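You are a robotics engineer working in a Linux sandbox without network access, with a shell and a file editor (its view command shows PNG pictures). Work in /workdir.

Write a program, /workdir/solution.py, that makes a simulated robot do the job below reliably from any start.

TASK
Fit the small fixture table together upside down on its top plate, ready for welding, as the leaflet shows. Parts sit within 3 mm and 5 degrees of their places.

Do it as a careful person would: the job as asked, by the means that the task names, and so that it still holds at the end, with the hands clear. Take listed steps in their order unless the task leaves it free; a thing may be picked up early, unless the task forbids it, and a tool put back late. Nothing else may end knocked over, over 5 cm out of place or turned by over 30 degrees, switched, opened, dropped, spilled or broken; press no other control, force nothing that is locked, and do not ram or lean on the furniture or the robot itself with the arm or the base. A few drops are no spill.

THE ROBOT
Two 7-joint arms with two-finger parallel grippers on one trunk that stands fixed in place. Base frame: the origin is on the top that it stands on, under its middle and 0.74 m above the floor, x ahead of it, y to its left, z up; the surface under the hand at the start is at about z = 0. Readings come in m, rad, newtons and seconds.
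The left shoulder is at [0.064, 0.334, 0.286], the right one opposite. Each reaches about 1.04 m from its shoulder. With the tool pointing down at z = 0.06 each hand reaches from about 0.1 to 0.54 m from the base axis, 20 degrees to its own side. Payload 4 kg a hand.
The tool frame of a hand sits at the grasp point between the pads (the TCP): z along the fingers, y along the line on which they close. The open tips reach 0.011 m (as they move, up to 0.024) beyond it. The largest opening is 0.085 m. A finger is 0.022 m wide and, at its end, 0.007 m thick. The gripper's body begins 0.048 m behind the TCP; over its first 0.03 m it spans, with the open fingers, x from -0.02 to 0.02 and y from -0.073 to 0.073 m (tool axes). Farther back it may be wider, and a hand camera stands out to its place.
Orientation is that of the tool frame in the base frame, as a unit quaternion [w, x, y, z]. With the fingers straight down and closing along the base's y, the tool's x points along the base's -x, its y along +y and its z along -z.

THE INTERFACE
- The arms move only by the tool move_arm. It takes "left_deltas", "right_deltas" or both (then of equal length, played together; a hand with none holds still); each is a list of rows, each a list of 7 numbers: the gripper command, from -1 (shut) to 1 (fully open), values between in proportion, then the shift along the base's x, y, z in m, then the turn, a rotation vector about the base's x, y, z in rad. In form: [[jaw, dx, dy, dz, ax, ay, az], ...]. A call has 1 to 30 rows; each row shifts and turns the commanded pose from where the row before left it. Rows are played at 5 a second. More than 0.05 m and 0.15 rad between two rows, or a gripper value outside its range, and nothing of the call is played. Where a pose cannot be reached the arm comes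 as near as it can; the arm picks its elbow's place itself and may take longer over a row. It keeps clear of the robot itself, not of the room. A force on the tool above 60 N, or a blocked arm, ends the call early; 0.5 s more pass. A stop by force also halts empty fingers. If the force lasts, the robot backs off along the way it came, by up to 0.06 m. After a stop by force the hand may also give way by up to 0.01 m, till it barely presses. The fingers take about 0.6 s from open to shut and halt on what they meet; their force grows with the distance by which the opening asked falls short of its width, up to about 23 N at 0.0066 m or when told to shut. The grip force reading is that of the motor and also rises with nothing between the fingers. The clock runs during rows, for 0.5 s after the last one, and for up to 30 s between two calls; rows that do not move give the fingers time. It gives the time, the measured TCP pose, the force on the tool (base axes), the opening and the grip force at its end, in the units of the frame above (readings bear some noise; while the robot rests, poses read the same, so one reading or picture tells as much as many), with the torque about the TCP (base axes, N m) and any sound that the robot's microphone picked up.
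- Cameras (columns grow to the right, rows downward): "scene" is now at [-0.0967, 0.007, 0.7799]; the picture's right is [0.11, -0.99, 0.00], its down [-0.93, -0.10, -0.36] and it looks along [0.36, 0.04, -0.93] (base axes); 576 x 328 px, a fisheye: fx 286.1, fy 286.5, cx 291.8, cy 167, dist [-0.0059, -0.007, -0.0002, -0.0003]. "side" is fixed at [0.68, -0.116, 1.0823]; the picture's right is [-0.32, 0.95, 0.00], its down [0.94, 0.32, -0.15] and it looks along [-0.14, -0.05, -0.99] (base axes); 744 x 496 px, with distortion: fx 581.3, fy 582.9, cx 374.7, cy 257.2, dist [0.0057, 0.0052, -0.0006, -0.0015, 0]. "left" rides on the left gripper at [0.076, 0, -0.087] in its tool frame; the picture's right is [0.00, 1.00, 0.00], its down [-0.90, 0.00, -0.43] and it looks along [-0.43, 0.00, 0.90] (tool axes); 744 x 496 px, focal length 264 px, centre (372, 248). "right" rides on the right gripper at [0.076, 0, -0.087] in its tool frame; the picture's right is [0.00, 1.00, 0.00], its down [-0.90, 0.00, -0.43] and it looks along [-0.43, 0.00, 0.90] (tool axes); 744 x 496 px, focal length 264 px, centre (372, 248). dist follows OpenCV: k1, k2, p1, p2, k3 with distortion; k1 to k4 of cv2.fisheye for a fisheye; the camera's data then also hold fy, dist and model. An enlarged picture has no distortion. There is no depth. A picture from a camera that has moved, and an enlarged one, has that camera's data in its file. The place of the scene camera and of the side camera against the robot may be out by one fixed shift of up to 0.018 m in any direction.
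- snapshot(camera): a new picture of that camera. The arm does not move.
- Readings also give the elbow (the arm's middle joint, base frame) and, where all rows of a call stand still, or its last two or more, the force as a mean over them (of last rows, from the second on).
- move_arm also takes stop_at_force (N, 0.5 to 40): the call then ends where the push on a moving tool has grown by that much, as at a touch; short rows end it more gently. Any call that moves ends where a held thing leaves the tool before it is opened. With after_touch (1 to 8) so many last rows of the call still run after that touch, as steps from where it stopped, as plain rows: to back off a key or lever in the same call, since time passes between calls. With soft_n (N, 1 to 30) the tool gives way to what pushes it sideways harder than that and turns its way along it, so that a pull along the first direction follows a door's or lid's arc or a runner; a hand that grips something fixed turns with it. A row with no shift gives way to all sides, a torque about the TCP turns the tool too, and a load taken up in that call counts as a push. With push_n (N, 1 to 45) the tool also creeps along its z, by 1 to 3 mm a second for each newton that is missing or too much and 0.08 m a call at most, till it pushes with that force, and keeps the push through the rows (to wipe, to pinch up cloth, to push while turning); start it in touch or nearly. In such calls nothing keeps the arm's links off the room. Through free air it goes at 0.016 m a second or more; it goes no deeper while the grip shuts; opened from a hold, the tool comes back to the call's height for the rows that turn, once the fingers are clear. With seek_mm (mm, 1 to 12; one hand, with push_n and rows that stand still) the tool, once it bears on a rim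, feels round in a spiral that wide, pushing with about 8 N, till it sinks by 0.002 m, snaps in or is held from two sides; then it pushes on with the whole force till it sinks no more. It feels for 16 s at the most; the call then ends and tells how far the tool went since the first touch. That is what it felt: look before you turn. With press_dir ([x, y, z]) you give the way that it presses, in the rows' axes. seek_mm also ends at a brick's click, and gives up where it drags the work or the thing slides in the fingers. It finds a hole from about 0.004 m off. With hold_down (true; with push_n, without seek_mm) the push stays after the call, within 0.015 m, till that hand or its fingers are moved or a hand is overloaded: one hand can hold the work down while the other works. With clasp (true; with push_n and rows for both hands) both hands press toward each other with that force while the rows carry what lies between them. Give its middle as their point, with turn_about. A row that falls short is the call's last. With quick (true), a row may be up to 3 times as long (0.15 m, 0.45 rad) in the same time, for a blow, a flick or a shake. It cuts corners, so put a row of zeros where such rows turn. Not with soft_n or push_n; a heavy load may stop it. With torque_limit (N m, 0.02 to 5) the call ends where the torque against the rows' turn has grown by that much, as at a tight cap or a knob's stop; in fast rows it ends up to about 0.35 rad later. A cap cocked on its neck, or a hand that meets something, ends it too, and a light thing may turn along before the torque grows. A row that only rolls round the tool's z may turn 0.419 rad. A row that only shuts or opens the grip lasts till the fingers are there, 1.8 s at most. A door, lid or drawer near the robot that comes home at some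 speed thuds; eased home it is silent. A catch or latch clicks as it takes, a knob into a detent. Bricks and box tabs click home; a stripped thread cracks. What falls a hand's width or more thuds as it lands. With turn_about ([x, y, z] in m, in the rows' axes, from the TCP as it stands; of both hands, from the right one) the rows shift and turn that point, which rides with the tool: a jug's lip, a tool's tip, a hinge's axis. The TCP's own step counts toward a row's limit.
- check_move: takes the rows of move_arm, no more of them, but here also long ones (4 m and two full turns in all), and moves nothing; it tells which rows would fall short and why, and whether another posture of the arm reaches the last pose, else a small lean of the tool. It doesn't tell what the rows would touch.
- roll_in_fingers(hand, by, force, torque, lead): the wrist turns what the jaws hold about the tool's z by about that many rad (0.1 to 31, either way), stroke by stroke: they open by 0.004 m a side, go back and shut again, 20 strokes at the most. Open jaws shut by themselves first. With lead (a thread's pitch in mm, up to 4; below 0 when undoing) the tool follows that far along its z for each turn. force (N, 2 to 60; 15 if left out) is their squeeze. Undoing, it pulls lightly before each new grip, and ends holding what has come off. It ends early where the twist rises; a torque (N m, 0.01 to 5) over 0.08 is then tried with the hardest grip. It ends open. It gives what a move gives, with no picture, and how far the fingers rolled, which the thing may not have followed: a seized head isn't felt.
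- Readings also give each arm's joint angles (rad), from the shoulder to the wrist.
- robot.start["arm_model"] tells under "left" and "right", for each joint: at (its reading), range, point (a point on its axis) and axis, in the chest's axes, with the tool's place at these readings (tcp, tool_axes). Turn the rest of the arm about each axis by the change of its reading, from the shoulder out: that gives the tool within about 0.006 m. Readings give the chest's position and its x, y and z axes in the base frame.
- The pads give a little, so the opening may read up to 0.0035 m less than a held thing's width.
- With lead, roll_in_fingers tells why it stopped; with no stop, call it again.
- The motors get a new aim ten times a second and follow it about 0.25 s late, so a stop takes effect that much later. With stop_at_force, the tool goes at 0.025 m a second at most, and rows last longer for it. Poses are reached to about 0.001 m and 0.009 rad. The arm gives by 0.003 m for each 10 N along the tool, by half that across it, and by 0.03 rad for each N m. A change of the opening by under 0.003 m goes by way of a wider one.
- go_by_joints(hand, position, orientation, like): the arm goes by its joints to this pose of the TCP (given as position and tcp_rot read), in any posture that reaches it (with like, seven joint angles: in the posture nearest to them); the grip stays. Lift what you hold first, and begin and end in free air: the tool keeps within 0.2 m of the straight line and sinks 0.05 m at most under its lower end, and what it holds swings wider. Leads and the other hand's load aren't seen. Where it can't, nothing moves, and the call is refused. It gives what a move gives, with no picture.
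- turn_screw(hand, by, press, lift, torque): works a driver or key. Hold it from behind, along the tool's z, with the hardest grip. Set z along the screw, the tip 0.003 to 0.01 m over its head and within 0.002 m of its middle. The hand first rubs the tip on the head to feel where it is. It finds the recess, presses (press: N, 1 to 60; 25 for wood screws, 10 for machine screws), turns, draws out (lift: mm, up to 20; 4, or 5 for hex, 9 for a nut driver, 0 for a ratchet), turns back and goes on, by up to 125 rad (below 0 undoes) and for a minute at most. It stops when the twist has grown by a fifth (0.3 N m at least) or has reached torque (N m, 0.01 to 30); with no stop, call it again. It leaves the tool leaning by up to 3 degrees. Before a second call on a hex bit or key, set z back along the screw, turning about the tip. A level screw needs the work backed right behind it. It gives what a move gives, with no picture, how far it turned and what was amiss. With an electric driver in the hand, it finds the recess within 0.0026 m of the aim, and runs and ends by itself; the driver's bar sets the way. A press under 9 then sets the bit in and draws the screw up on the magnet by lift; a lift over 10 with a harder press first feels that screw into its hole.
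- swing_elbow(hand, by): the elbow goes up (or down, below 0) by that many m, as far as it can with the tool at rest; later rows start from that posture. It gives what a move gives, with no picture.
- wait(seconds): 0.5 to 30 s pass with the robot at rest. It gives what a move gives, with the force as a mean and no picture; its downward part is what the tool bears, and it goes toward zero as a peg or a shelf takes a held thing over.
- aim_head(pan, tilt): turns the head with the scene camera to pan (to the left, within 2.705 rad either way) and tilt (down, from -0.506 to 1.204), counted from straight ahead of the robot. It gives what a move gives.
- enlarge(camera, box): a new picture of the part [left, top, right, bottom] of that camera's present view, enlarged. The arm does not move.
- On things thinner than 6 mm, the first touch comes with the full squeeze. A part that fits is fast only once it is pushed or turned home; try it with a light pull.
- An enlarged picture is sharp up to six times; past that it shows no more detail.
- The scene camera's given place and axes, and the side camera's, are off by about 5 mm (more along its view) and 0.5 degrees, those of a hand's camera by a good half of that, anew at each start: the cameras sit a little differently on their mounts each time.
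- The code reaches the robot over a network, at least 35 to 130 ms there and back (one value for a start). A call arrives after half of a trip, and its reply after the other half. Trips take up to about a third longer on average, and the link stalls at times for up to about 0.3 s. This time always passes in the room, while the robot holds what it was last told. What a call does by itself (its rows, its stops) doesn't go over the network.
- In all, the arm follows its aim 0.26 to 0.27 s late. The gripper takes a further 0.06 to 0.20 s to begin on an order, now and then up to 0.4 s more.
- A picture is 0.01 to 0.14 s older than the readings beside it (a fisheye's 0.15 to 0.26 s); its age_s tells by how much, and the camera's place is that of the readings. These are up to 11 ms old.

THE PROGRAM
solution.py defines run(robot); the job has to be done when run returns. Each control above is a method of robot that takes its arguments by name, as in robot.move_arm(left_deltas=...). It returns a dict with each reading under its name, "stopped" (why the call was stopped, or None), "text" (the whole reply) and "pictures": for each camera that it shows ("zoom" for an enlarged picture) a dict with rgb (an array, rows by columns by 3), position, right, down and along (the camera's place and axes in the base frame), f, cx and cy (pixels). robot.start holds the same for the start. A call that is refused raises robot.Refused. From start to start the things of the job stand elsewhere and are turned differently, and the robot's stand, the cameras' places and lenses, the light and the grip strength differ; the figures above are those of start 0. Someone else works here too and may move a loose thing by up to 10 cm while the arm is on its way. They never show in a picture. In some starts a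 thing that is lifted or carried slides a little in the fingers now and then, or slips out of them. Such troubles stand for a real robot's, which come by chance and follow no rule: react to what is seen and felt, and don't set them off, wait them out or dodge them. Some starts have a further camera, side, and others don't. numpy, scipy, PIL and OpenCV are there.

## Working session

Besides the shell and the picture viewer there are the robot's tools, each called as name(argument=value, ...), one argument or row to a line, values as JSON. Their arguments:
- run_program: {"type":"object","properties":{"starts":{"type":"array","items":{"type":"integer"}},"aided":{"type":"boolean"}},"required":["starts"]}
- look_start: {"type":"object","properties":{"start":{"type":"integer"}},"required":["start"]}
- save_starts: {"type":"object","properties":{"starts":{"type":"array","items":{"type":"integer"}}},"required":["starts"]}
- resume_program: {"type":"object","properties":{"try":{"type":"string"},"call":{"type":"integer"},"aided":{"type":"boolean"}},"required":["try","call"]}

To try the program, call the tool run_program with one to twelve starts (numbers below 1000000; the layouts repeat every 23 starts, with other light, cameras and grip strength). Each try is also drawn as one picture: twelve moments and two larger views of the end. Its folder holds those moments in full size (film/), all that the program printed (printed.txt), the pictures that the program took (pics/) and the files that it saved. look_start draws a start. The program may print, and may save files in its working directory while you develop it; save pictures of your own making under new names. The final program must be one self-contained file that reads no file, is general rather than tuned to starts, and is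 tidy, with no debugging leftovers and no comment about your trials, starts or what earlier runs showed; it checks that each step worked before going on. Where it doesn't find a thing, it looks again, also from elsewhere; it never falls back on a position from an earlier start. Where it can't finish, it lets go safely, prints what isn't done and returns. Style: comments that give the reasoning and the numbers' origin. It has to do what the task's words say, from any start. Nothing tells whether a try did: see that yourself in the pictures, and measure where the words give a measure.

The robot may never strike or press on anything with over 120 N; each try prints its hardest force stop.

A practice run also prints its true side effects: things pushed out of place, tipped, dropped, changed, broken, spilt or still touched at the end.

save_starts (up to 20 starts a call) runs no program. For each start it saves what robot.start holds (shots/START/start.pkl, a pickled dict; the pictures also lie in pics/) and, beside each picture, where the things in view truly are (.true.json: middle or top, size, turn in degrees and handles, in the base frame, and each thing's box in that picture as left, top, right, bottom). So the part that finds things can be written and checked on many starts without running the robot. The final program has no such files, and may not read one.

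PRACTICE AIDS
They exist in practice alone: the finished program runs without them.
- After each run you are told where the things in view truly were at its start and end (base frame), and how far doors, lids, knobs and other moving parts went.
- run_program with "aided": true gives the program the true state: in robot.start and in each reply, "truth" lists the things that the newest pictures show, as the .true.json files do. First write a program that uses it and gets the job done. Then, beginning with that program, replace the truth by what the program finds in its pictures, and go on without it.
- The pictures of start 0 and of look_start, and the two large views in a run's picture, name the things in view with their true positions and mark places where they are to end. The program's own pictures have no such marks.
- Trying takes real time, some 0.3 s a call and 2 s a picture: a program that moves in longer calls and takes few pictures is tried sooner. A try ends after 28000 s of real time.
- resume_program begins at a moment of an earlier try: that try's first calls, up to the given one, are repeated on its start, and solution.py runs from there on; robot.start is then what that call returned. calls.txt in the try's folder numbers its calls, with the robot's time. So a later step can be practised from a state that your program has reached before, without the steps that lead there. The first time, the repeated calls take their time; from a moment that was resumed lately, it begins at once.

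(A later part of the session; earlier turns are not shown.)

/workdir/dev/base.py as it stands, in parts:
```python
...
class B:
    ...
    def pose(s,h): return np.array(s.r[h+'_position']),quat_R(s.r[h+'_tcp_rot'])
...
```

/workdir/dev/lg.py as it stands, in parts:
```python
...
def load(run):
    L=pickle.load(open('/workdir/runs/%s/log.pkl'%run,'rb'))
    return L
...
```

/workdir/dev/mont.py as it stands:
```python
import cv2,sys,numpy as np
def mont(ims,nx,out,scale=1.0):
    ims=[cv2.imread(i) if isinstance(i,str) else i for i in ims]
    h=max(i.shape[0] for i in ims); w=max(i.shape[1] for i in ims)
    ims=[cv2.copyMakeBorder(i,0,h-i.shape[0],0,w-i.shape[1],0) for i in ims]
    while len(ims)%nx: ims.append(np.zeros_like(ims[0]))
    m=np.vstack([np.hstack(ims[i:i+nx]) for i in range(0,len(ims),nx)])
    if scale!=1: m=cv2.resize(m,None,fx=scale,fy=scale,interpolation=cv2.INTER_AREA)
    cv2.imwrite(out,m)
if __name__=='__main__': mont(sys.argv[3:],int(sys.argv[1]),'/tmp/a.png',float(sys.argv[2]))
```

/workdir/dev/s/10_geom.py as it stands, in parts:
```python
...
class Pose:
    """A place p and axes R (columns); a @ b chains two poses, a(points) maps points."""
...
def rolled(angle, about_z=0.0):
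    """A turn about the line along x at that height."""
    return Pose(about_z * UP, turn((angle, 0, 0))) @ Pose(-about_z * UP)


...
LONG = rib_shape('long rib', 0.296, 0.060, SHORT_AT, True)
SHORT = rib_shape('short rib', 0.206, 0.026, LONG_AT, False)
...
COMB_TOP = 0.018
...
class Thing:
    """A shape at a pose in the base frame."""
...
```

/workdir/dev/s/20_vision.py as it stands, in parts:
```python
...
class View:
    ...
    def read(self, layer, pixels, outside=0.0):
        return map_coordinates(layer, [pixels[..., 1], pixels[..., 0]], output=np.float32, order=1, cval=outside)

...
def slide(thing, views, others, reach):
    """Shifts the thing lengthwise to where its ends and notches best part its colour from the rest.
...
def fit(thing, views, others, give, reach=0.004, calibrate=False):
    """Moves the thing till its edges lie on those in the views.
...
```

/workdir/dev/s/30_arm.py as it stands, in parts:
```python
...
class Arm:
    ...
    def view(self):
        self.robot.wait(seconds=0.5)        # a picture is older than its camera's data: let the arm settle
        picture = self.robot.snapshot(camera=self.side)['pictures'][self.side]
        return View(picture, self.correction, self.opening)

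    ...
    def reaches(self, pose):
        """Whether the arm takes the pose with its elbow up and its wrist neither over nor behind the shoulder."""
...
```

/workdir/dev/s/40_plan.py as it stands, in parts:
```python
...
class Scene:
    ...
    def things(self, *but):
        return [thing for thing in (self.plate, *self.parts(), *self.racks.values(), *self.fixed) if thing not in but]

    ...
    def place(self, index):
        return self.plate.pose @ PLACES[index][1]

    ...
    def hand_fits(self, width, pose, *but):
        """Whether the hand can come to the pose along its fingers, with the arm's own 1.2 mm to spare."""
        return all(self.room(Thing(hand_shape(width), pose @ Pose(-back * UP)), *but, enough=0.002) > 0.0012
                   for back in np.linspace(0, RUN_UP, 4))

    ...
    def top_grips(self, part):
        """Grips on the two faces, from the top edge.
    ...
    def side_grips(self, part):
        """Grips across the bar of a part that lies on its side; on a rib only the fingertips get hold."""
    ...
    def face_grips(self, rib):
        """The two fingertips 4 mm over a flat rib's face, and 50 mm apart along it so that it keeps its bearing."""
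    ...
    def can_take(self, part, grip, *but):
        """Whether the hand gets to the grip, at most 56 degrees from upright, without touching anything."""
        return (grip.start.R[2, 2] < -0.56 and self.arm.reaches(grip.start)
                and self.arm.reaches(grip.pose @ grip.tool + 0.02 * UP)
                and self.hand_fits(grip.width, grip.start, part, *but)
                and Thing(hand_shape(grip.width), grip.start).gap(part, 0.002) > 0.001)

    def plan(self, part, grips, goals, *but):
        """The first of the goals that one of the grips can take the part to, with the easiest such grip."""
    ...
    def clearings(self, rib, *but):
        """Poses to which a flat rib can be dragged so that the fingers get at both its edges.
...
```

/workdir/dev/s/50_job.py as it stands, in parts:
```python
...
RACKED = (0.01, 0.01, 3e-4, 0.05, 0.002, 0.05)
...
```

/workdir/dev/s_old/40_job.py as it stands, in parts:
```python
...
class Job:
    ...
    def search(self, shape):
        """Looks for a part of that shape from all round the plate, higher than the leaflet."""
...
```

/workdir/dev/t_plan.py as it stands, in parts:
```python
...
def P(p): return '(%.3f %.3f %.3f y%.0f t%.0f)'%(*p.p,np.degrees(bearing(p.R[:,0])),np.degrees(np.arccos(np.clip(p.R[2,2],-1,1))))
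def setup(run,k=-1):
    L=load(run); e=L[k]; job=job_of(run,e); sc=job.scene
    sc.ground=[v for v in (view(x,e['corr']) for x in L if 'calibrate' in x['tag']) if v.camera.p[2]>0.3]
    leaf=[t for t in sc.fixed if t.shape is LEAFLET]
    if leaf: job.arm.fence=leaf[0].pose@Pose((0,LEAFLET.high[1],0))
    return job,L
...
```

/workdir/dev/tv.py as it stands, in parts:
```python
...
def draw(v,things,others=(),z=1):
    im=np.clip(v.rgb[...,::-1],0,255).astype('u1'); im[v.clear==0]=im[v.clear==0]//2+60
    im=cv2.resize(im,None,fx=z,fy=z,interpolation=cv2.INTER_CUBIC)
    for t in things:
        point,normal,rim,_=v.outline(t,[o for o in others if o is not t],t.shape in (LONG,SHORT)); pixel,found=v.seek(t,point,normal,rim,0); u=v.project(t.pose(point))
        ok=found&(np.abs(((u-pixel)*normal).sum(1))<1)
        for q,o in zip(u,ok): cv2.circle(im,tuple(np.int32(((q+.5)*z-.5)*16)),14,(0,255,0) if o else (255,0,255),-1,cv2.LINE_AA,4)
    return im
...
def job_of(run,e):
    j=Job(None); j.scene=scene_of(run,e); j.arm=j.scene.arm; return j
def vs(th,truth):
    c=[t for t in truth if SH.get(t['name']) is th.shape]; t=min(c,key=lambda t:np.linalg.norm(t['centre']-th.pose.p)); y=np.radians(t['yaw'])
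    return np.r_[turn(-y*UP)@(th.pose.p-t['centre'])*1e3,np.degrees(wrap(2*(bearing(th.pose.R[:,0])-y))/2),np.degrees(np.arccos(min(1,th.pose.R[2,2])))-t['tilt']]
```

```bash
cd /workdir && ls runs/020_start9/film; ls runs/ | tail -30; cat dev/lg.py
```

```text
00_0s.png
01_27s.png
02_49s.png
03_78s.png
04_97s.png
05_127s.png
06_142s.png
07_170s.png
08_203s.png
09_239s.png
10_279s.png
11_310s.png
015_start10
016_start24
016_start28
016_start30
017_start3
017_start7
018_start0
018_start1
018_start10
018_start11
018_start12
018_start2
018_start22
018_start4
018_start5
018_start6
018_start8
018_start9
019_start0
019_start22
020_start0
020_start1
020_start10
020_start11
020_start12
020_start2
020_start5
020_start6
020_start8
020_start9
import pickle,cv2,numpy as np,sys,glob
sys.path.insert(0,'/workdir/dev')
from mont import mont
def load(run):
    L=pickle.load(open('/workdir/runs/%s/log.pkl'%run,'rb'))
    return L
def pic(e):
    p=dict(e['pic'])
    if 'rgb' not in p: p['rgb']=cv2.imdecode(p['jpg'],1)[...,::-1].copy()
    return p
def bgr(e,label=True):
    im=pic(e)['rgb'][...,::-1].copy()
    if label: cv2.putText(im,e['tag'],(5,20),0,0.6,(0,255,0),2)
    return im
```

```bash
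cd /workdir && cat > /tmp/a.py <<'E'
exec(open('/workdir/dev/t_plan.py').read().split("if __name__")[0])
for run in ('020_start9','020_start10'):
    job,L=setup(run); sc=job.scene; arm=sc.arm
    shape=LONG if run.endswith('9') else SHORT
    part=[p for p in sc.loose if p.shape is shape][0]; print(run,P(part.pose), [ (t.shape.name,P(t.pose)) for t in sc.things()])
    g=list(sc.side_grips(part)); ok=[x for x in g if sc.can_take(part,x)]
    print('side grips',len(g),len(ok), sum(arm.reaches(x.start) for x in g), sum(sc.hand_fits(x.width,x.start,part) for x in g))
    idx=min(set(range(11))-set(sc.fitted)); goal=sc.place(idx)
    beds=list(sc.beds(part,goal)); print('beds',[P(b) for b in beds])
    print('plan',sc.plan(part,g,beds))
    print('clearings',[P(c) for c in sc.clearings(part)])
    print('face', sum(sc.can_take(part,x) for x in sc.face_grips(part)))
    for rack, y, way, side in itertools.product(sc.racks.values(), (0, 0.022, 0.04, 0.05), (-1, 1), (-1, 1)):
        bed = Thing(part.shape, rack.pose @ Pose((0, way * y, COMB_TOP + 0.002)) @ rolled(side * np.pi / 2))
        gap=min(bed.gap(o) for o in sc.things(part,rack)); tg=list(sc.top_grips(bed))
        print(P(bed.pose),side,'gap %.3f'%gap,'take',sum(sc.can_take(bed,x,part) for x in tg),'plan',bool(sc.plan(bed,tg,[goal],part)), 'lay', bool(sc.plan(part,g,[bed.pose])))
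E
python /tmp/a.py
```

```text
020_start9 (0.441 -0.020 0.002 y-180 t90) [('plate', '(0.450 0.135 0.003 y180 t0)'), ('leg frame', '(0.239 0.330 0.058 y169 t0)'), ('short rib', '(0.218 0.135 0.024 y90 t0)'), ('short rib', '(0.173 0.135 0.024 y90 t0)'), ('short rib', '(0.128 0.135 0.024 y90 t0)'), ('short rib', '(0.083 0.135 0.025 y90 t0)'), ('leg frame', '(0.549 0.344 0.058 y0 t0)'), ('long rib', '(0.441 -0.020 0.002 y-180 t90)'), ('long rib', '(0.450 0.192 0.021 y180 t0)'), ('long rib', '(0.450 0.079 0.021 y180 t0)'), ('long rib', '(0.450 0.227 0.021 y180 t0)'), ('rack', '(0.750 0.175 -0.001 y90 t0)'), ('rack', '(0.150 0.135 0.000 y90 t0)'), ('column', '(0.060 -0.330 0.000 y0 t0)'), ('column', '(0.060 0.330 0.000 y0 t0)'), ('post', '(0.000 0.000 0.000 y0 t0)'), ('leaflet', '(0.548 -0.159 0.000 y-174 t0)')]
side grips 420 12 420 12
beds []
plan None
clearings ['(0.441 -0.010 0.002 y-180 t90)', '(0.421 -0.010 0.002 y-180 t90)', '(0.461 -0.010 0.002 y-180 t90)', '(0.425 -0.028 0.002 y-180 t90)', '(0.441 -0.026 0.002 y-180 t90)', '(0.453 -0.026 0.002 y-180 t90)']
face 41
(0.750 0.175 0.019 y90 t90) -1 gap 0.030 take 0 plan False lay True
(0.750 0.175 0.019 y90 t90) 1 gap 0.030 take 0 plan False lay True
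(0.750 0.175 0.019 y90 t90) -1 gap 0.030 take 0 plan False lay True
(0.750 0.175 0.019 y90 t90) 1 gap 0.030 take 0 plan False lay True
(0.772 0.176 0.019 y90 t90) -1 gap 0.030 take 0 plan False lay False
(0.772 0.176 0.019 y90 t90) 1 gap 0.030 take 0 plan False lay False
(0.728 0.175 0.019 y90 t90) -1 gap 0.030 take 0 plan False lay True
(0.728 0.175 0.019 y90 t90) 1 gap 0.030 take 0 plan False lay True
(0.790 0.176 0.019 y90 t90) -1 gap 0.030 take 0 plan False lay False
(0.790 0.176 0.019 y90 t90) 1 gap 0.030 take 0 plan False lay False
(0.710 0.175 0.019 y90 t90) -1 gap 0.030 take 0 plan False lay True
(0.710 0.175 0.019 y90 t90) 1 gap 0.030 take 0 plan False lay True
(0.800 0.176 0.019 y90 t90) -1 gap 0.030 take 0 plan False lay False
(0.800 0.176 0.019 y90 t90) 1 gap 0.030 take 0 plan False lay False
(0.700 0.175 0.019 y90 t90) -1 gap 0.030 take 0 plan False lay True
(0.700 0.175 0.019 y90 t90) 1 gap 0.030 take 0 plan False lay True
(0.150 0.135 0.020 y90 t90) -1 gap 0.000 take 0 plan False lay False
(0.150 0.135 0.020 y90 t90) 1 gap 0.000 take 0 plan False lay False
(0.150 0.135 0.020 y90 t90) -1 gap 0.000 take 0 plan False lay False
(0.150 0.135 0.020 y90 t90) 1 gap 0.000 take 0 plan False lay False
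(0.172 0.135 0.020 y90 t90) -1 gap 0.000 take 0 plan False lay False
(0.172 0.135 0.020 y90 t90) 1 gap 0.000 take 0 plan False lay False
(0.128 0.135 0.020 y90 t90) -1 gap 0.000 take 0 plan False lay False
(0.128 0.135 0.020 y90 t90) 1 gap 0.000 take 0 plan False lay False
(0.190 0.135 0.020 y90 t90) -1 gap 0.000 take 0 plan False lay False
(0.190 0.135 0.020 y90 t90) 1 gap 0.000 take 0 plan False lay False
(0.110 0.135 0.020 y90 t90) -1 gap 0.000 take 0 plan False lay False
(0.110 0.135 0.020 y90 t90) 1 gap 0.000 take 0 plan False lay False
(0.200 0.135 0.020 y90 t90) -1 gap 0.000 take 0 plan False lay False
(0.200 0.135 0.020 y90 t90) 1 gap 0.000 take 0 plan False lay False
(0.100 0.135 0.020 y90 t90) -1 gap 0.000 take 0 plan False lay False
(0.100 0.135 0.020 y90 t90) 1 gap 0.000 take 0 plan False lay False
020_start10 (0.263 0.132 0.001 y90 t86) [('plate', '(0.450 0.134 0.002 y180 t0)'), ('leg frame', '(0.547 0.319 0.057 y162 t0)'), ('leg frame', '(0.284 0.343 0.057 y-178 t0)'), ('short rib', '(0.263 0.132 0.001 y90 t86)'), ('long rib', '(0.451 0.191 0.021 y180 t0)'), ('long rib', '(0.450 0.078 0.021 y180 t0)'), ('long rib', '(0.451 0.226 0.021 y180 t0)'), ('long rib', '(0.450 0.042 0.021 y180 t0)'), ('short rib', '(0.552 0.134 0.021 y-90 t0)'), ('short rib', '(0.349 0.135 0.021 y-90 t0)'), ('short rib', '(0.587 0.134 0.021 y-90 t0)'), ('rack', '(0.750 0.174 -0.000 y90 t0)'), ('rack', '(0.150 0.134 -0.001 y90 t0)'), ('column', '(0.060 -0.330 0.000 y0 t0)'), ('column', '(0.060 0.330 0.000 y0 t0)'), ('post', '(0.000 0.000 0.000 y0 t0)'), ('leaflet', '(0.359 -0.176 0.000 y169 t0)')]
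side grips 140 0 84 0
beds ['(0.750 0.174 0.020 y90 t90)', '(0.750 0.174 0.020 y90 t90)', '(0.772 0.174 0.020 y90 t90)', '(0.728 0.174 0.020 y90 t90)', '(0.790 0.174 0.020 y90 t90)', '(0.800 0.174 0.020 y90 t90)', '(0.150 0.134 0.019 y90 t90)', '(0.150 0.134 0.019 y90 t90)', '(0.172 0.134 0.019 y90 t90)', '(0.128 0.134 0.019 y90 t90)', '(0.110 0.134 0.019 y90 t90)', '(0.100 0.134 0.019 y90 t90)']
plan None
clearings []
face 34
(0.750 0.174 0.020 y90 t90) -1 gap 0.030 take 1 plan True lay False
(0.750 0.174 0.020 y90 t90) 1 gap 0.030 take 0 plan False lay False
(0.750 0.174 0.020 y90 t90) -1 gap 0.030 take 1 plan True lay False
(0.750 0.174 0.020 y90 t90) 1 gap 0.030 take 0 plan False lay False
(0.772 0.174 0.020 y90 t90) -1 gap 0.030 take 1 plan True lay False
(0.772 0.174 0.020 y90 t90) 1 gap 0.030 take 0 plan False lay False
(0.728 0.174 0.020 y90 t90) -1 gap 0.030 take 1 plan True lay False
(0.728 0.174 0.020 y90 t90) 1 gap 0.030 take 0 plan False lay False
(0.790 0.174 0.020 y90 t90) -1 gap 0.030 take 1 plan True lay False
(0.790 0.174 0.020 y90 t90) 1 gap 0.030 take 0 plan False lay False
(0.710 0.174 0.020 y90 t90) -1 gap 0.030 take 0 plan False lay False
(0.710 0.174 0.020 y90 t90) 1 gap 0.030 take 0 plan False lay False
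(0.800 0.174 0.020 y90 t90) -1 gap 0.030 take 1 plan True lay False
(0.800 0.174 0.020 y90 t90) 1 gap 0.030 take 0 plan False lay False
(0.700 0.174 0.020 y90 t90) -1 gap 0.030 take 0 plan False lay False
(0.700 0.174 0.020 y90 t90) 1 gap 0.030 take 0 plan False lay False
(0.150 0.134 0.019 y90 t90) -1 gap 0.030 take 0 plan False lay False
(0.150 0.134 0.019 y90 t90) 1 gap 0.030 take 2 plan True lay False
(0.150 0.134 0.019 y90 t90) -1 gap 0.030 take 0 plan False lay False
(0.150 0.134 0.019 y90 t90) 1 gap 0.030 take 2 plan True lay False
(0.172 0.134 0.019 y90 t90) -1 gap 0.030 take 0 plan False lay False
(0.172 0.134 0.019 y90 t90) 1 gap 0.030 take 2 plan True lay False
(0.128 0.134 0.019 y90 t90) -1 gap 0.030 take 0 plan False lay False
(0.128 0.134 0.019 y90 t90) 1 gap 0.030 take 2 plan True lay False
(0.190 0.134 0.019 y90 t90) -1 gap 0.030 take 0 plan False lay False
(0.190 0.134 0.019 y90 t90) 1 gap 0.030 take 0 plan False lay False
(0.110 0.134 0.019 y90 t90) -1 gap 0.030 take 0 plan False lay False
(0.110 0.134 0.019 y90 t90) 1 gap 0.030 take 2 plan True lay False
(0.200 0.134 0.019 y90 t90) -1 gap 0.030 take 0 plan False lay False
(0.200 0.134 0.019 y90 t90) 1 gap 0.030 take 0 plan False lay False
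(0.100 0.134 0.019 y90 t90) -1 gap 0.030 take 0 plan False lay False
(0.100 0.134 0.019 y90 t90) 1 gap 0.030 take 2 plan True lay False
```

View /workdir/runs/020_start10/film.png

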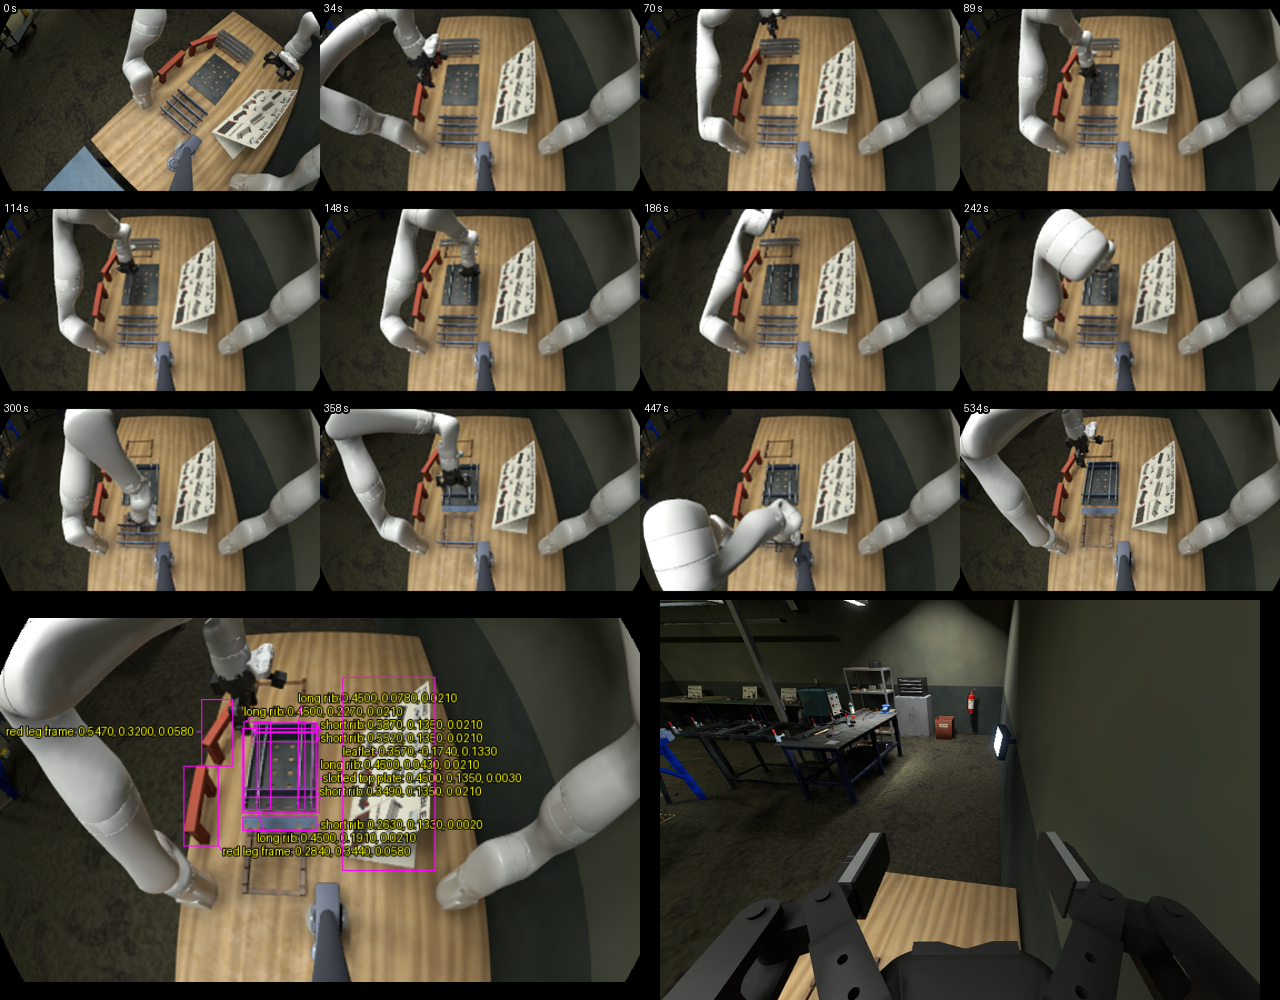

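```bash
cd /workdir && awk '/#79 /,/#219 /' runs/020_start1/trace.txt | cut -c1-200 | grep -v "picture\|route" | head -150
```

```text
 136.8 c16 #79    < track_plate True 0.96 0.95 0.97 plate@(0.4498 0.1351 0.0025 y-180.0 t0) vs truth [ 0.2 -0.1 -0.5] yaw 0.0 tilt 0.0/0
 136.8 c16 #79    > check_parts x2
 136.8 c17 #79   > advance 2
 136.8 c18 #79    < next_plan PLAN long rib@(0.7724 0.1754 0.0236 y90.0 t0) [top cost 0.40 tool-tilt 9 roll -1] goal (0.4498 0.2271 0.0210 y0.0 t0) 
 136.8 c18 #79    > inspect PLAN long rib@(0.7724 0.1754 0.0236 y90.0 t0) [top cost 0.40 tool-tilt 9 roll -1] goal (0.4498 0.2271 0.0210 y0.0 t0)
 145.2 c18 #82     < measure 0.87 long rib@(0.7746 0.1842 0.0238 y90.0 t6) vs truth [-9.2  2.6 -0.2] yaw -0.0 tilt 6.5/0 0.86 0.93 0.75
 145.2 c18 #82    < inspect True 
 145.2 c18 #82    > pick long rib@(0.7746 0.1842 0.0238 y90.0 t6) [top cost 0.40 tool-tilt 3 roll -2]
 150.9 c18 #84       move ['stop_at_force'] pos-aim [-0.  -0.4  0.7] z 37.6 F [-1.3 -0.3  0.6] o 21.1  
 153.5 c18 #86    < pick True vs truth [-9.6 -0.  -0.2] yaw 0.2 tilt 1.4/1
 153.5 c18 #86    > seat (0.0000 -0.0920 0.0185 y180.0 t0) True
 158.6 c18 #89     < track_plate True 0.95 0.94 0.99 plate@(0.4501 0.1351 0.0026 y179.9 t0) vs truth [-0.1 -0.1 -0.4] yaw -0.1 tilt 0.0/0
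 162.2 c18 #91       move ['stop_at_force'] pos-aim [0.3 0.  2.2] z 44.2 F [-0.5 -0.3 -2.2] o 3.8 stopped in row 8 (left hand): the force  
 162.2 c18 #91     > work_in (0.4577 0.2271 0.0350 y-0.1 t177)
 164.4 c18 #93        move ['stop_at_force'] pos-aim [ 0.9 -0.1 11. ] z 43.0 F [ 0.9  0.2 -2.8] o 3.8 stopped in row 3 (left hand): the force  
 165.4 c18 #94        move ['push_n'] pos-aim [-0.2 -0.9 -0.1] z 42.9 F [ 0.4 -1.8  3.4] o 3.8  
 166.6 c18 #95        move ['push_n'] pos-aim [0.6 0.8 0. ] z 42.9 F [1.6 0.1 3.8] o 3.8  
 167.7 c18 #96        move ['push_n'] pos-aim [-0.9  0.8 -0.1] z 42.8 F [-2.3 -0.   3.1] o 3.8  
 168.9 c18 #97        move ['push_n'] pos-aim [-1.  -0.5 -0.1] z 42.7 F [ 0.  -0.1  1.4] o 3.8  
 170.3 c18 #98        move ['push_n'] pos-aim [ 0.2 -0.1  0. ] z 42.7 F [ 1.1 -1.1  3.6] o 3.8  
 171.7 c18 #99        move ['push_n'] pos-aim [-0.2  1.1 -0.1] z 42.6 F [-0.8  0.7  5.3] o 3.8  
 173.1 c18 #100        move ['push_n'] pos-aim [-1.2  0.5  0. ] z 42.6 F [-0.8  0.2 -0.4] o 3.8  
 174.5 c18 #101        move ['push_n'] pos-aim [-0.8 -0.7  0. ] z 42.6 F [-0.1 -1.2  2.4] o 3.8  
 174.5 c18 #101      > caught [0.457 0.227 0.043] [1.000 -0.001 0.000]
 175.7 c18 #102         move [] pos-aim [-0.1  1.  -1.1] z 42.5 F [1.  0.6 0.1] o 3.8  
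 177.0 c18 #103         move [] pos-aim [-0.1  1.  -1. ] z 42.6 F [0.1 0.  1.2] o 3.8  
 177.9 c18 #104         move [] pos-aim [ 0.1  1.  -1.2] z 42.4 F [-1.7 -0.2  0.3] o 3.8  
 178.7 c18 #105         move ['push_n'] pos-aim [ 0.3  1.  -1.2] z 42.4 F [-2.   1.8  3.9] o 3.8  
 178.7 c18 #105      < caught False vs truth [-8.7 -0.3  3.4] yaw 0.0 tilt 0.7/0
 178.7 c18 #105     < work_in False vs truth [-8.7 -0.3  3.4] yaw 0.0 tilt 0.7/0
 181.2 c19 #108     < track_plate True 0.95 0.94 0.97 plate@(0.4501 0.1352 0.0026 y179.9 t0) vs truth [-0.1 -0.2 -0.4] yaw -0.1 tilt 0.0/0
 181.2 c19 #108     > grip_anew (0.0000 -0.0920 0.0185 y180.0 t0)
 184.8 c19 #110        move ['stop_at_force'] pos-aim [-0.6  1.2  8.3] z 42.4 F [ 0.7 -0.1 -2.2] o 3.8 stopped in row 10 (left hand): the force 
 188.8 c19 #114     < grip_anew None vs truth [-9.8 -0.  -0.4] yaw -0.0 tilt 0.6/1
 189.9 c19 #116     < track_plate True 0.89 0.88 0.90 plate@(0.4501 0.1351 0.0027 y-180.0 t0) vs truth [-0.1 -0.1 -0.3] yaw 0.0 tilt 0.0/0
 193.9 c19 #118       move ['stop_at_force'] pos-aim [0.4 0.1 0.1] z 41.5 F [ 0.5 -0.7 -3.6] o 3.9  
 193.9 c19 #118     > work_in (0.4576 0.2271 0.0344 y0.0 t177)
 196.2 c19 #120        move ['stop_at_force'] pos-aim [ 0.4 -0.5  7.1] z 38.5 F [-0.  -0.2 -2.9] o 3.9 stopped in row 3 (left hand): the force  
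 197.4 c19 #121        move ['push_n'] pos-aim [ 0.9 -0.4 -0.4] z 38.1 F [ 1.  -2.3  3.3] o 3.9  
 198.6 c19 #122        move ['push_n'] pos-aim [0.3 0.9 0.1] z 38.2 F [1.1 1.5 3. ] o 3.9  
 199.8 c19 #123        move ['push_n'] pos-aim [-0.4  0.6  0.2] z 38.4 F [-1.7  1.   4.1] o 3.9  
 201.0 c19 #124        move ['push_n'] pos-aim [-0.2 -0.8 -0.2] z 38.2 F [-1.1 -0.9  3.3] o 3.9  
 202.4 c19 #125        move ['push_n'] pos-aim [-0.2  0.2 -0.1] z 38.1 F [-0.3 -0.6  2.5] o 3.9  
 203.8 c19 #126        move ['push_n'] pos-aim [-0.   0.6  0. ] z 38.1 F [-0.4  1.3 -0.1] o 3.9  
 205.2 c19 #127        move ['push_n'] pos-aim [-0.8  0.1 -0.2] z 37.9 F [-2.9 -0.1  4.8] o 3.9  
 206.6 c19 #128        move ['push_n'] pos-aim [-0.4 -0.6  0.1] z 38.0 F [ 0.3 -0.2  2.5] o 3.9  
 206.6 c19 #128      > caught [0.457 0.227 0.038] [1.000 0.001 0.000]
 207.8 c19 #129         move [] pos-aim [ 0.1  0.9 -0.8] z 38.2 F [-1.8  0.7  0.1] o 3.9  
 208.9 c19 #130         move [] pos-aim [ 0.3  0.9 -1. ] z 38.0 F [-0.6  0.6  0.7] o 3.9  
 209.8 c19 #131         move [] pos-aim [ 0.7  1.  -1.2] z 37.8 F [-1.2 -0.4  0.7] o 3.9  
 210.6 c19 #132         move ['push_n'] pos-aim [ 0.9  1.  -1.3] z 37.7 F [-0.5  1.2  2.6] o 3.9  
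 210.6 c19 #132      < caught False vs truth [-9.8 -0.3 -0.5] yaw 0.1 tilt 0.1/0
 210.6 c19 #132     < work_in False vs truth [-9.8 -0.3 -0.5] yaw 0.1 tilt 0.1/0
 210.6 c19 #132     > work_in (0.4551 0.2271 0.0344 y0.0 t177)
 212.8 c19 #134        move ['stop_at_force'] pos-aim [-1.2 -0.4  6.3] z 37.7 F [-0.2 -0.1 -2. ] o 3.9 stopped in row 2 (left hand): the force  
 214.0 c19 #135        move ['push_n'] pos-aim [ 0.5 -0.8  0.1] z 37.8 F [-1.1 -2.7  7. ] o 3.9  
 215.2 c19 #136        move ['push_n'] pos-aim [ 0.9  0.5 -0.1] z 37.7 F [0.  0.1 1.7] o 3.9  
 216.4 c19 #137        move ['push_n'] pos-aim [0.1 0.9 0. ] z 37.7 F [-2.7  1.3  2.4] o 3.9  
 217.6 c19 #138        move ['push_n'] pos-aim [-0.3 -0.5  0. ] z 37.7 F [-0.4  1.1 -1.2] o 3.9  
 218.7 c19 #139        move ['push_n'] pos-aim [ 0.4 -0.6 -0.3] z 37.4 F [ 1.  -1.3  2.5] o 3.9  
 220.1 c19 #140        move ['push_n'] pos-aim [0.7 0.7 0. ] z 37.4 F [-0.6  1.2  2. ] o 3.9  
 221.5 c19 #141        move ['push_n'] pos-aim [ 0.1 -0.   0.1] z 37.5 F [ 0.   0.9 -1.8] o 3.9  
 222.9 c19 #142        move ['push_n'] pos-aim [ 0.3 -1.  -0.3] z 37.2 F [-1.3 -1.4  2.1] o 3.9  
 222.9 c19 #142      > caught [0.456 0.227 0.037] [1.000 0.001 0.000]
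 224.1 c19 #143         move [] pos-aim [-0.6  0.5 -1.1] z 37.1 F [-0.7  0.2  2.2] o 3.9  
 225.3 c19 #144         move [] pos-aim [-0.3  0.7 -1. ] z 37.2 F [-1.5  0.6  1.1] o 3.9  
 226.1 c19 #145         move [] pos-aim [ 0.   0.6 -1. ] z 37.2 F [-1.9  0.2  0.4] o 3.9  
 226.8 c19 #146         move ['push_n'] pos-aim [ 0.2  0.6 -1.1] z 37.1 F [-1.3  0.5  4.2] o 3.9  
 226.8 c19 #146      < caught False vs truth [-9.5 -0.5 -1.1] yaw 0.1 tilt 0.2/0
 226.8 c19 #146     < work_in False vs truth [-9.5 -0.5 -1.1] yaw 0.1 tilt 0.2/0
 226.8 c19 #146     > work_in (0.4601 0.2271 0.0344 y0.0 t177)
 229.3 c19 #148        move ['stop_at_force'] pos-aim [-0.2  0.7  5.9] z 37.3 F [-0.2  0.4 -2.5] o 3.9 stopped in row 2 (left hand): the force  
 230.2 c19 #149        move ['push_n'] pos-aim [ 0.2 -0.9 -0.1] z 37.2 F [-2.3 -1.4  4.1] o 3.9  
 231.4 c19 #150        move ['push_n'] pos-aim [0.9 0.  0. ] z 37.2 F [-1.6  0.9  4.3] o 3.9  
 232.6 c19 #151        move ['push_n'] pos-aim [ 0.6  0.3 -0.1] z 37.1 F [-1.2  1.   2.5] o 3.9  
 233.8 c19 #152        move ['push_n'] pos-aim [ 0.6 -1.1 -0.1] z 37.0 F [-1.8 -1.6  0.7] o 3.9  
 235.0 c19 #153        move ['push_n'] pos-aim [ 1.4 -0.7  0. ] z 37.0 F [ 0.9 -0.7  2.3] o 3.9  
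 236.4 c19 #154        move ['push_n'] pos-aim [ 0.9  0.6 -0.2] z 36.8 F [-1.   0.2  4. ] o 3.9  
 237.8 c19 #155        move ['push_n'] pos-aim [0. 0. 0.] z 36.8 F [-1.3  1.7  1.2] o 3.9  
 239.2 c19 #156        move ['push_n'] pos-aim [ 0.3 -0.9 -0.2] z 36.6 F [-1.7 -1.   1.8] o 3.9  
 239.2 c19 #156      > caught [0.461 0.226 0.037] [1.000 0.001 0.000]
 240.4 c19 #157         move [] pos-aim [ 0.9  0.4 -0.9] z 36.7 F [-0.3  1.1 -1.6] o 3.9  
 241.5 c19 #158         move [] pos-aim [ 1.   0.5 -0.9] z 36.7 F [-1.  0.  1.] o 3.9  
 242.3 c19 #159         move [] pos-aim [ 1.1  0.7 -1. ] z 36.6 F [-0.  -0.9 -3.5] o 3.9  
 243.1 c19 #160         move ['push_n'] pos-aim [ 1.   0.6 -1. ] z 36.6 F [-0.7  0.1  4.6] o 3.9  
 243.1 c19 #160      < caught False vs truth [-9.7 -0.1 -1.6] yaw 0.1 tilt 0.2/0
 243.1 c19 #160     < work_in False vs truth [-9.7 -0.1 -1.6] yaw 0.1 tilt 0.2/0
 245.6 c19 #163     < track_plate True 0.95 0.94 0.96 plate@(0.4502 0.1352 0.0027 y179.9 t0) vs truth [-0.2 -0.2 -0.3] yaw -0.1 tilt 0.0/0
 245.6 c19 #163     > grip_anew (0.0000 -0.0920 0.0185 y180.0 t0)
 249.4 c19 #165        move ['stop_at_force'] pos-aim [0.6 0.5 2.3] z 36.5 F [-0.7 -0.3 -4.1] o 3.9 stopped in row 11 (left hand): the force 
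 253.7 c19 #169     < grip_anew None vs truth [-9.3  0.6 -0. ] yaw -0.3 tilt 0.1/0
 254.8 c19 #171     < track_plate True 0.89 0.89 0.88 plate@(0.4502 0.1352 0.0027 y180.0 t0) vs truth [-0.2 -0.2 -0.3] yaw -0.0 tilt 0.0/0
 258.7 c19 #173       move ['stop_at_force'] pos-aim [ 0.2 -0.1 -0.4] z 41.2 F [-0.5  0.7 -3.6] o 4.0  
 258.7 c19 #173     > work_in (0.4578 0.2272 0.0346 y-0.0 t177)
 260.9 c19 #175        move ['stop_at_force'] pos-aim [-0.   0.2  7.1] z 38.7 F [-0.3 -0.1 -2. ] o 4.0 stopped in row 3 (left hand): the force  
 261.9 c19 #176        move ['push_n'] pos-aim [ 0.5 -1.4 -0.1] z 38.6 F [-0.8 -1.3  3.6] o 4.0  
 263.2 c19 #177        move ['push_n'] pos-aim [ 0.1 -0.2 -0.3] z 38.3 F [-2.  -0.7  5.2] o 4.0  
 264.4 c19 #178        move ['push_n'] pos-aim [0.1 0.1 0.2] z 38.5 F [-2.8  2.2  3.9] o 4.0  
 265.6 c19 #179        move ['push_n'] pos-aim [ 0.6 -1.2 -0.2] z 38.3 F [ 0.7 -0.1 -0.5] o 4.0  
 266.8 c19 #180        move ['push_n'] pos-aim [ 0.7 -0.9  0. ] z 38.3 F [-0.9 -1.2  2. ] o 4.0  
 268.2 c19 #181        move ['push_n'] pos-aim [ 0.5 -0.1 -0.1] z 38.2 F [2.  2.  2.3] o 4.0  
 269.5 c19 #182        move ['push_n'] pos-aim [-0.2  0.1  0.2] z 38.4 F [-2.2  1.7  2.8] o 4.0  
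 270.9 c19 #183        move ['push_n'] pos-aim [ 0.3 -0.6 -0.2] z 38.2 F [-0.4 -0.1 -0.4] o 4.0  
 270.9 c19 #183      > caught [0.458 0.226 0.038] [1.000 -0.001 0.000]
 272.1 c19 #184         move [] pos-aim [ 0.1 -0.  -1.1] z 38.1 F [-1.5 -0.  -0.2] o 4.0  
 273.3 c19 #185         move [] pos-aim [ 0.4 -0.  -1.1] z 38.1 F [ 0.5 -0.3  1.4] o 4.0  
 274.1 c19 #186         move [] pos-aim [-0.3 -0.1 -1.1] z 38.1 F [ 0.3  1.  -0.4] o 4.0  
 274.9 c19 #187         move ['push_n'] pos-aim [-0.2 -0.1 -1.1] z 38.1 F [-0.9  0.6  2.9] o 4.0  
 274.9 c19 #187      < caught False vs truth [-8.6  0.1 -0.2] yaw -0.2 tilt 0.4/0
 274.9 c19 #187     < work_in False vs truth [-8.6  0.1 -0.2] yaw -0.2 tilt 0.4/0
 274.9 c19 #187     > work_in (0.4528 0.2272 0.0346 y-0.0 t177)
 277.3 c19 #189        move ['stop_at_force'] pos-aim [-0.2  0.   6.2] z 37.8 F [ 0.3  0.3 -1.2] o 4.0 stopped in row 2 (left hand): the force  
 278.3 c19 #190        move ['push_n'] pos-aim [ 0.3 -1.5  0. ] z 37.8 F [-2.2 -1.1  5.1] o 4.0  
 279.5 c19 #191        move ['push_n'] pos-aim [ 1.   0.4 -0.1] z 37.7 F [0.2 1.1 0.5] o 4.0  
 280.6 c19 #192        move ['push_n'] pos-aim [0.4 0.1 0.1] z 37.8 F [-2.1  0.1  5.4] o 4.0  
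 281.8 c19 #193        move ['push_n'] pos-aim [-0.1 -1.2  0.1] z 37.9 F [ 0.  -0.1  1.8] o 4.0  
 283.0 c19 #194        move ['push_n'] pos-aim [ 0.7 -0.5 -0.2] z 37.7 F [-0.6 -1.3  4.8] o 4.0  
 284.4 c19 #195        move ['push_n'] pos-aim [0.4 0.  0.1] z 37.8 F [0.2 0.  0.9] o 4.0  
 285.8 c19 #196        move ['push_n'] pos-aim [ 0.  -0.  -0.1] z 37.7 F [-0.3  0.7  3.1] o 4.0  
 287.2 c19 #197        move ['push_n'] pos-aim [ 0.4 -1.2  0. ] z 37.7 F [-1.3 -1.1  2.3] o 4.0  
 287.2 c19 #197      > caught [0.454 0.226 0.038] [1.000 -0.001 0.000]
 288.4 c19 #198         move [] pos-aim [-0.2  1.1 -1.3] z 37.4 F [-1.8  0.5  1.2] o 4.0  
 289.6 c19 #199         move [] pos-aim [-0.1  0.7 -1.2] z 37.5 F [-1.1 -0.  -0.2] o 4.0  
 290.4 c19 #200         move [] pos-aim [ 0.1  0.9 -1.3] z 37.4 F [ 0.1 -0.2  1. ] o 4.0  
 291.1 c19 #201         move ['push_n'] pos-aim [ 0.3  0.9 -1.4] z 37.3 F [-0.4  1.4  2.2] o 4.0  
 291.1 c19 #201      < caught False vs truth [-8.3 -0.1 -1. ] yaw -0.1 tilt 0.1/0
 291.1 c19 #201     < work_in False vs truth [-8.3 -0.1 -1. ] yaw -0.1 tilt 0.1/0
 291.1 c19 #201     > work_in (0.4628 0.2272 0.0346 y-0.0 t177)
 293.9 c19 #203        move ['stop_at_force'] pos-aim [ 0.1 -0.3  5.8] z 37.4 F [-1.1 -0.6 -1.5] o 4.0 stopped in row 2 (left hand): the force  
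 294.9 c19 #204        move ['push_n'] pos-aim [ 0.6 -1.2 -0.2] z 37.2 F [-1.4 -2.3  2.8] o 4.0  
 296.1 c19 #205        move ['push_n'] pos-aim [1.  0.9 0.1] z 37.3 F [-1.2  0.9  4.9] o 4.0  
 297.3 c19 #206        move ['push_n'] pos-aim [ 0.1  0.8 -0.2] z 37.1 F [-1.6  1.3  5.1] o 4.0  
 298.4 c19 #207        move ['push_n'] pos-aim [-0.1 -0.7 -0.1] z 37.0 F [-1.9  0.2  2.6] o 4.0  
 299.6 c19 #208        move ['push_n'] pos-aim [ 0.5 -0.2  0.3] z 37.3 F [ 1.2 -2.   3.8] o 4.0  
 301.0 c19 #209        move ['push_n'] pos-aim [ 0.2  1.  -0.2] z 37.1 F [-0.9  1.6  2.2] o 4.0  
 302.4 c19 #210        move ['push_n'] pos-aim [ 0.1  0.7 -0.1] z 37.0 F [-1.3  0.5  2.4] o 4.0  
 303.8 c19 #211        move ['push_n'] pos-aim [ 0.7  0.1 -1.3] z 35.7 F [ 1.4 -0.6  0.1] o 4.0  
 303.8 c19 #211     < work_in True vs truth [-9.3 -0.2 -1.6] yaw 0.3 tilt 0.2/0
 303.8 c19 #211    < seat True 
 303.8 c19 #211    > let_go 0.02
 306.5 c19 #213    > over_plate
```

```bash
cd /workdir && grep -l "inspect False" runs/*/trace.txt; grep -h "MOVED" runs/0[12][089]*/trace.txt | head -20; cat dev/brief.py
```

```text
1212.7 c109 #548      MOVED slotted top plate [0.412, -0.224, 0.003] [0.412, -0.226, 0.003] 135.0 134.0
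1274.3 c109 #576      MOVED slotted top plate [0.412, -0.226, 0.003] [0.412, -0.228, 0.003] 134.0 133.0
import sys,re,glob,os
def brief(d):
    L=open(d+'/trace.txt').read().split('\n'); out=[]; k=0
    for l in L:
        m=re.match(r'\s*([\d.]+) c(\d+) #(\d+)\s+(.*)',l)
        if not m:
            if l.strip(): out.append('\n'+l)
            continue
        t,c,n,x=m.groups()
        if x.startswith('> advance'): out.append('| %s#%s'%(x.split()[-1],n))
        elif x.startswith('> set_down'): out.append('aside')
        elif x.startswith('> work_in'): k=0
        elif x.startswith("move ['push_n"): k+=1
        elif x.startswith('< work_in'): out.append('w%d%s'%(k,'' if 'True' in x[:20] else 'F'))
        elif x.startswith('< caught True'): out.append('caught')
        elif x.startswith('> drag'): out.append('DRAG#'+n)
        elif x.startswith('> put_back'): out.append('PUTBACK#'+n)
        elif x.startswith('> grip_anew'): out.append('anew')
        elif x.startswith('< doubted'): out.append('doubt')
        elif x.startswith('> find_lost'): out.append('LOST#'+n)
        elif x.startswith('< add_fallen'): out.append('fallen'+x.split()[2][0])
        elif x.startswith('< track_plate False'): out.append('NOTRACK#'+n)
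        elif x.startswith('< pick False'): out.append('BLOCKED#'+n)
        elif x.startswith('< inspect False'): out.append('moved#'+n)
        elif x.startswith('< look NO'): out.append('noview#'+n)
        elif x.startswith('! advance') or x.startswith('! survey') or x.startswith('! assemble'): out.append('!!'+x[2:90]+'#'+n)
        elif x.startswith('MOVED') or x.startswith('REFUSED') or x.startswith('HOOK'): out.append(x[:100]+'#'+n)
        elif x.startswith('by joints') and int(n)>7: out.append('JOINTS#'+n)
        elif x.startswith('< route None'): out.append('NOROUTE#'+n)
        elif x.startswith('END'): out.append('END t%s cpu%s'%(t,c))
        elif x.startswith('Traceback'): out.append('CRASH')
    print(os.path.basename(d),' '.join(out))
for a in sys.argv[1:]:
    for d in sorted(glob.glob('/workdir/runs/'+a+'*'),key=lambda d:(d.split('_start')[0],int(d.split('_start')[1]))): brief(d)
```

```bash
cd /workdir && cat > /tmp/a.py <<'E'
exec(open('/workdir/dev/t_plan.py').read().split("if __name__")[0])
run='020_start1'; L=load(run); e=[x for x in L if x['n']==82][0]; job=job_of(run,e); sc=job.scene
v=view(e); part=[p for p in sc.loose if p.shape is LONG and abs(p.pose.p[0]-0.772)<0.01][0]
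others=sc.things(part); ims=[draw(v,[part],others,2)]
print(P(part.pose)); print(fit(part,[v],others,RACKED,0.006),P(part.pose),vs(part,e['truth'])); ims.append(draw(v,[part],others,2))
slide(part,[v],others,0.025); print(P(part.pose))
print(fit(part,[v],others,RACKED,0.003),P(part.pose),vs(part,e['truth'])); ims.append(draw(v,[part],others,2))
cv2.imwrite('/tmp/o.png',np.hstack([im[:,500:1000] for im in ims]))
E
python /tmp/a.py; grep -h "< measure" runs/020*/trace.txt runs/018*/trace.txt runs/019*/trace.txt | python -c "
import sys,re
for l in sys.stdin:
    m=re.search(r'vs truth \[(.*?)\]',l)
    if m:
        d=[float(x) for x in m.group(1).split()]
        if abs(d[0])>1.5 and abs(d[0])<40 and float(l.split('measure')[1].split()[0])>0.6: print(l.strip()[:200])
"
```

```text
(0.772 0.175 0.024 y90 t0)
Match(overall=np.float64(0.9440298507462687), lengthwise=np.float64(0.9878048780487805), cross=np.float64(0.875)) (0.775 0.175 0.024 y90 t6) [-0.48  2.59 -0.33 -0.02  6.42]
(0.775 0.183 0.024 y90 t6)
Match(overall=np.float64(0.8587570621468926), lengthwise=np.float64(0.9285714285714286), cross=np.float64(0.7384615384615385)) (0.775 0.184 0.024 y90 t7) [-9.24  2.6  -0.2  -0.04  6.52]
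150.7 c14 #89     < measure 0.99 long rib@(0.6690 -0.4233 0.0240 y45.0 t0) vs truth [1.7 0.2 0. ] yaw 0.0 tilt 0.0/0 0.99 1.00 0.97
659.5 c113 #376     < measure 1.00 long rib@(0.7005 -0.4548 0.0237 y44.7 t0) vs truth [ 1.6 -0.5 -0.3] yaw -0.3 tilt 0.2/0 1.00 1.00 1.00
734.2 c117 #425     < measure 0.99 short rib@(0.2160 -0.0273 0.0236 y45.0 t1) vs truth [ 1.6  0.2 -0.4] yaw 0.0 tilt 0.8/0 0.99 0.99 1.00
814.3 c126 #477     < measure 1.00 short rib@(0.1844 0.0042 0.0236 y45.0 t0) vs truth [ 1.7 -0.6 -0.4] yaw -0.0 tilt 0.1/0 1.00 1.00 1.00
145.2 c18 #82     < measure 0.87 long rib@(0.7746 0.1842 0.0238 y90.0 t6) vs truth [-9.2  2.6 -0.2] yaw -0.0 tilt 6.5/0 0.86 0.93 0.75
124.3 c11 #74     < measure 1.00 long rib@(0.6373 -0.3916 0.0239 y45.0 t0) vs truth [ 1.6  0.6 -0.1] yaw 0.0 tilt 0.4/0 1.00 1.00 1.00
159.0 c13 #97     < measure 1.00 long rib@(0.6691 -0.4234 0.0237 y45.0 t0) vs truth [ 1.6  0.4 -0.3] yaw 0.0 tilt 0.2/0 1.00 1.00 1.00
280.8 c18 #179     < measure 1.00 short rib@(0.1843 0.0045 0.0238 y45.0 t1) vs truth [ 1.6 -0.8 -0.2] yaw 0.0 tilt 1.0/0 1.00 1.00 1.00
53.1 c5 #28     < measure 0.65 long rib@(0.1730 0.1796 0.0240 y90.0 t1) vs truth [  -4.6 -510.    -0. ] yaw -0.0 tilt 0.7/0 0.67 0.82 0.40
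53.1 c6 #28     < measure 0.65 long rib@(0.1280 0.1796 0.0240 y90.0 t1) vs truth [  -4.6 -555.    -0. ] yaw -0.0 tilt 0.9/0 0.67 0.82 0.40
243.8 c64 #128     < measure 0.96 long rib@(0.4469 0.2203 -0.0002 y0.1 t90) vs truth [ -3.1 132.3 -25.2] yaw 0.1 tilt 90.3/0 0.96 0.97 0.93
49.6 c6 #28     < measure 0.61 long rib@(0.2177 0.1798 0.0240 y90.0 t1) vs truth [  -4.8 -464.3    0. ] yaw -0.0 tilt 0.8/0 0.66 0.83 0.36
50.2 c6 #28     < measure 0.63 long rib@(0.1733 0.1798 0.0240 y89.9 t1) vs truth [  -4.8 -508.7   -0. ] yaw -0.1 tilt 0.7/0 0.66 0.81 0.38
50.2 c6 #28     < measure 0.63 long rib@(0.1282 0.1796 0.0240 y89.9 t1) vs truth [  -4.6 -553.8    0. ] yaw -0.1 tilt 1.1/0 0.65 0.79 0.38
50.2 c7 #28     < measure 0.61 long rib@(0.1282 0.1797 0.0240 y89.9 t1) vs truth [  -4.7 -553.8    0. ] yaw -0.1 tilt 0.7/0 0.62 0.72 0.39
68.2 c15 #31     < measure 0.63 short rib@(0.0765 0.1404 0.0241 y90.0 t6) vs truth [-5.4 -5.5  0.1] yaw -0.0 tilt 5.5/0 0.63 0.68 0.55
53.3 c4 #28     < measure 0.66 leg frame@(0.2283 0.3331 0.0574 y167.7 t0) vs truth [12.  -0.8 -0.6] yaw -1.3 tilt 0.2/0 0.62 0.85 0.41
53.3 c6 #28     < measure 0.66 long rib@(0.1274 0.1802 0.0240 y90.0 t2) vs truth [  -5.2 -554.6    0. ] yaw 0.0 tilt 1.5/0 0.66 0.79 0.42
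606.9 c75 #310     < measure 0.61 long rib@(0.4756 -0.1542 -0.0028 y135.4 t17) vs truth [  5.   -1.7 -23.8] yaw 0.4 tilt 16.6/0 0.77 0.97 0.36
706.4 c103 #364     < measure 0.65 long rib@(0.3454 -0.2906 0.0336 y135.3 t7) vs truth [ 4.3 -0.6  8.6] yaw 0.3 tilt 7.3/0 0.64 0.71 0.53
```

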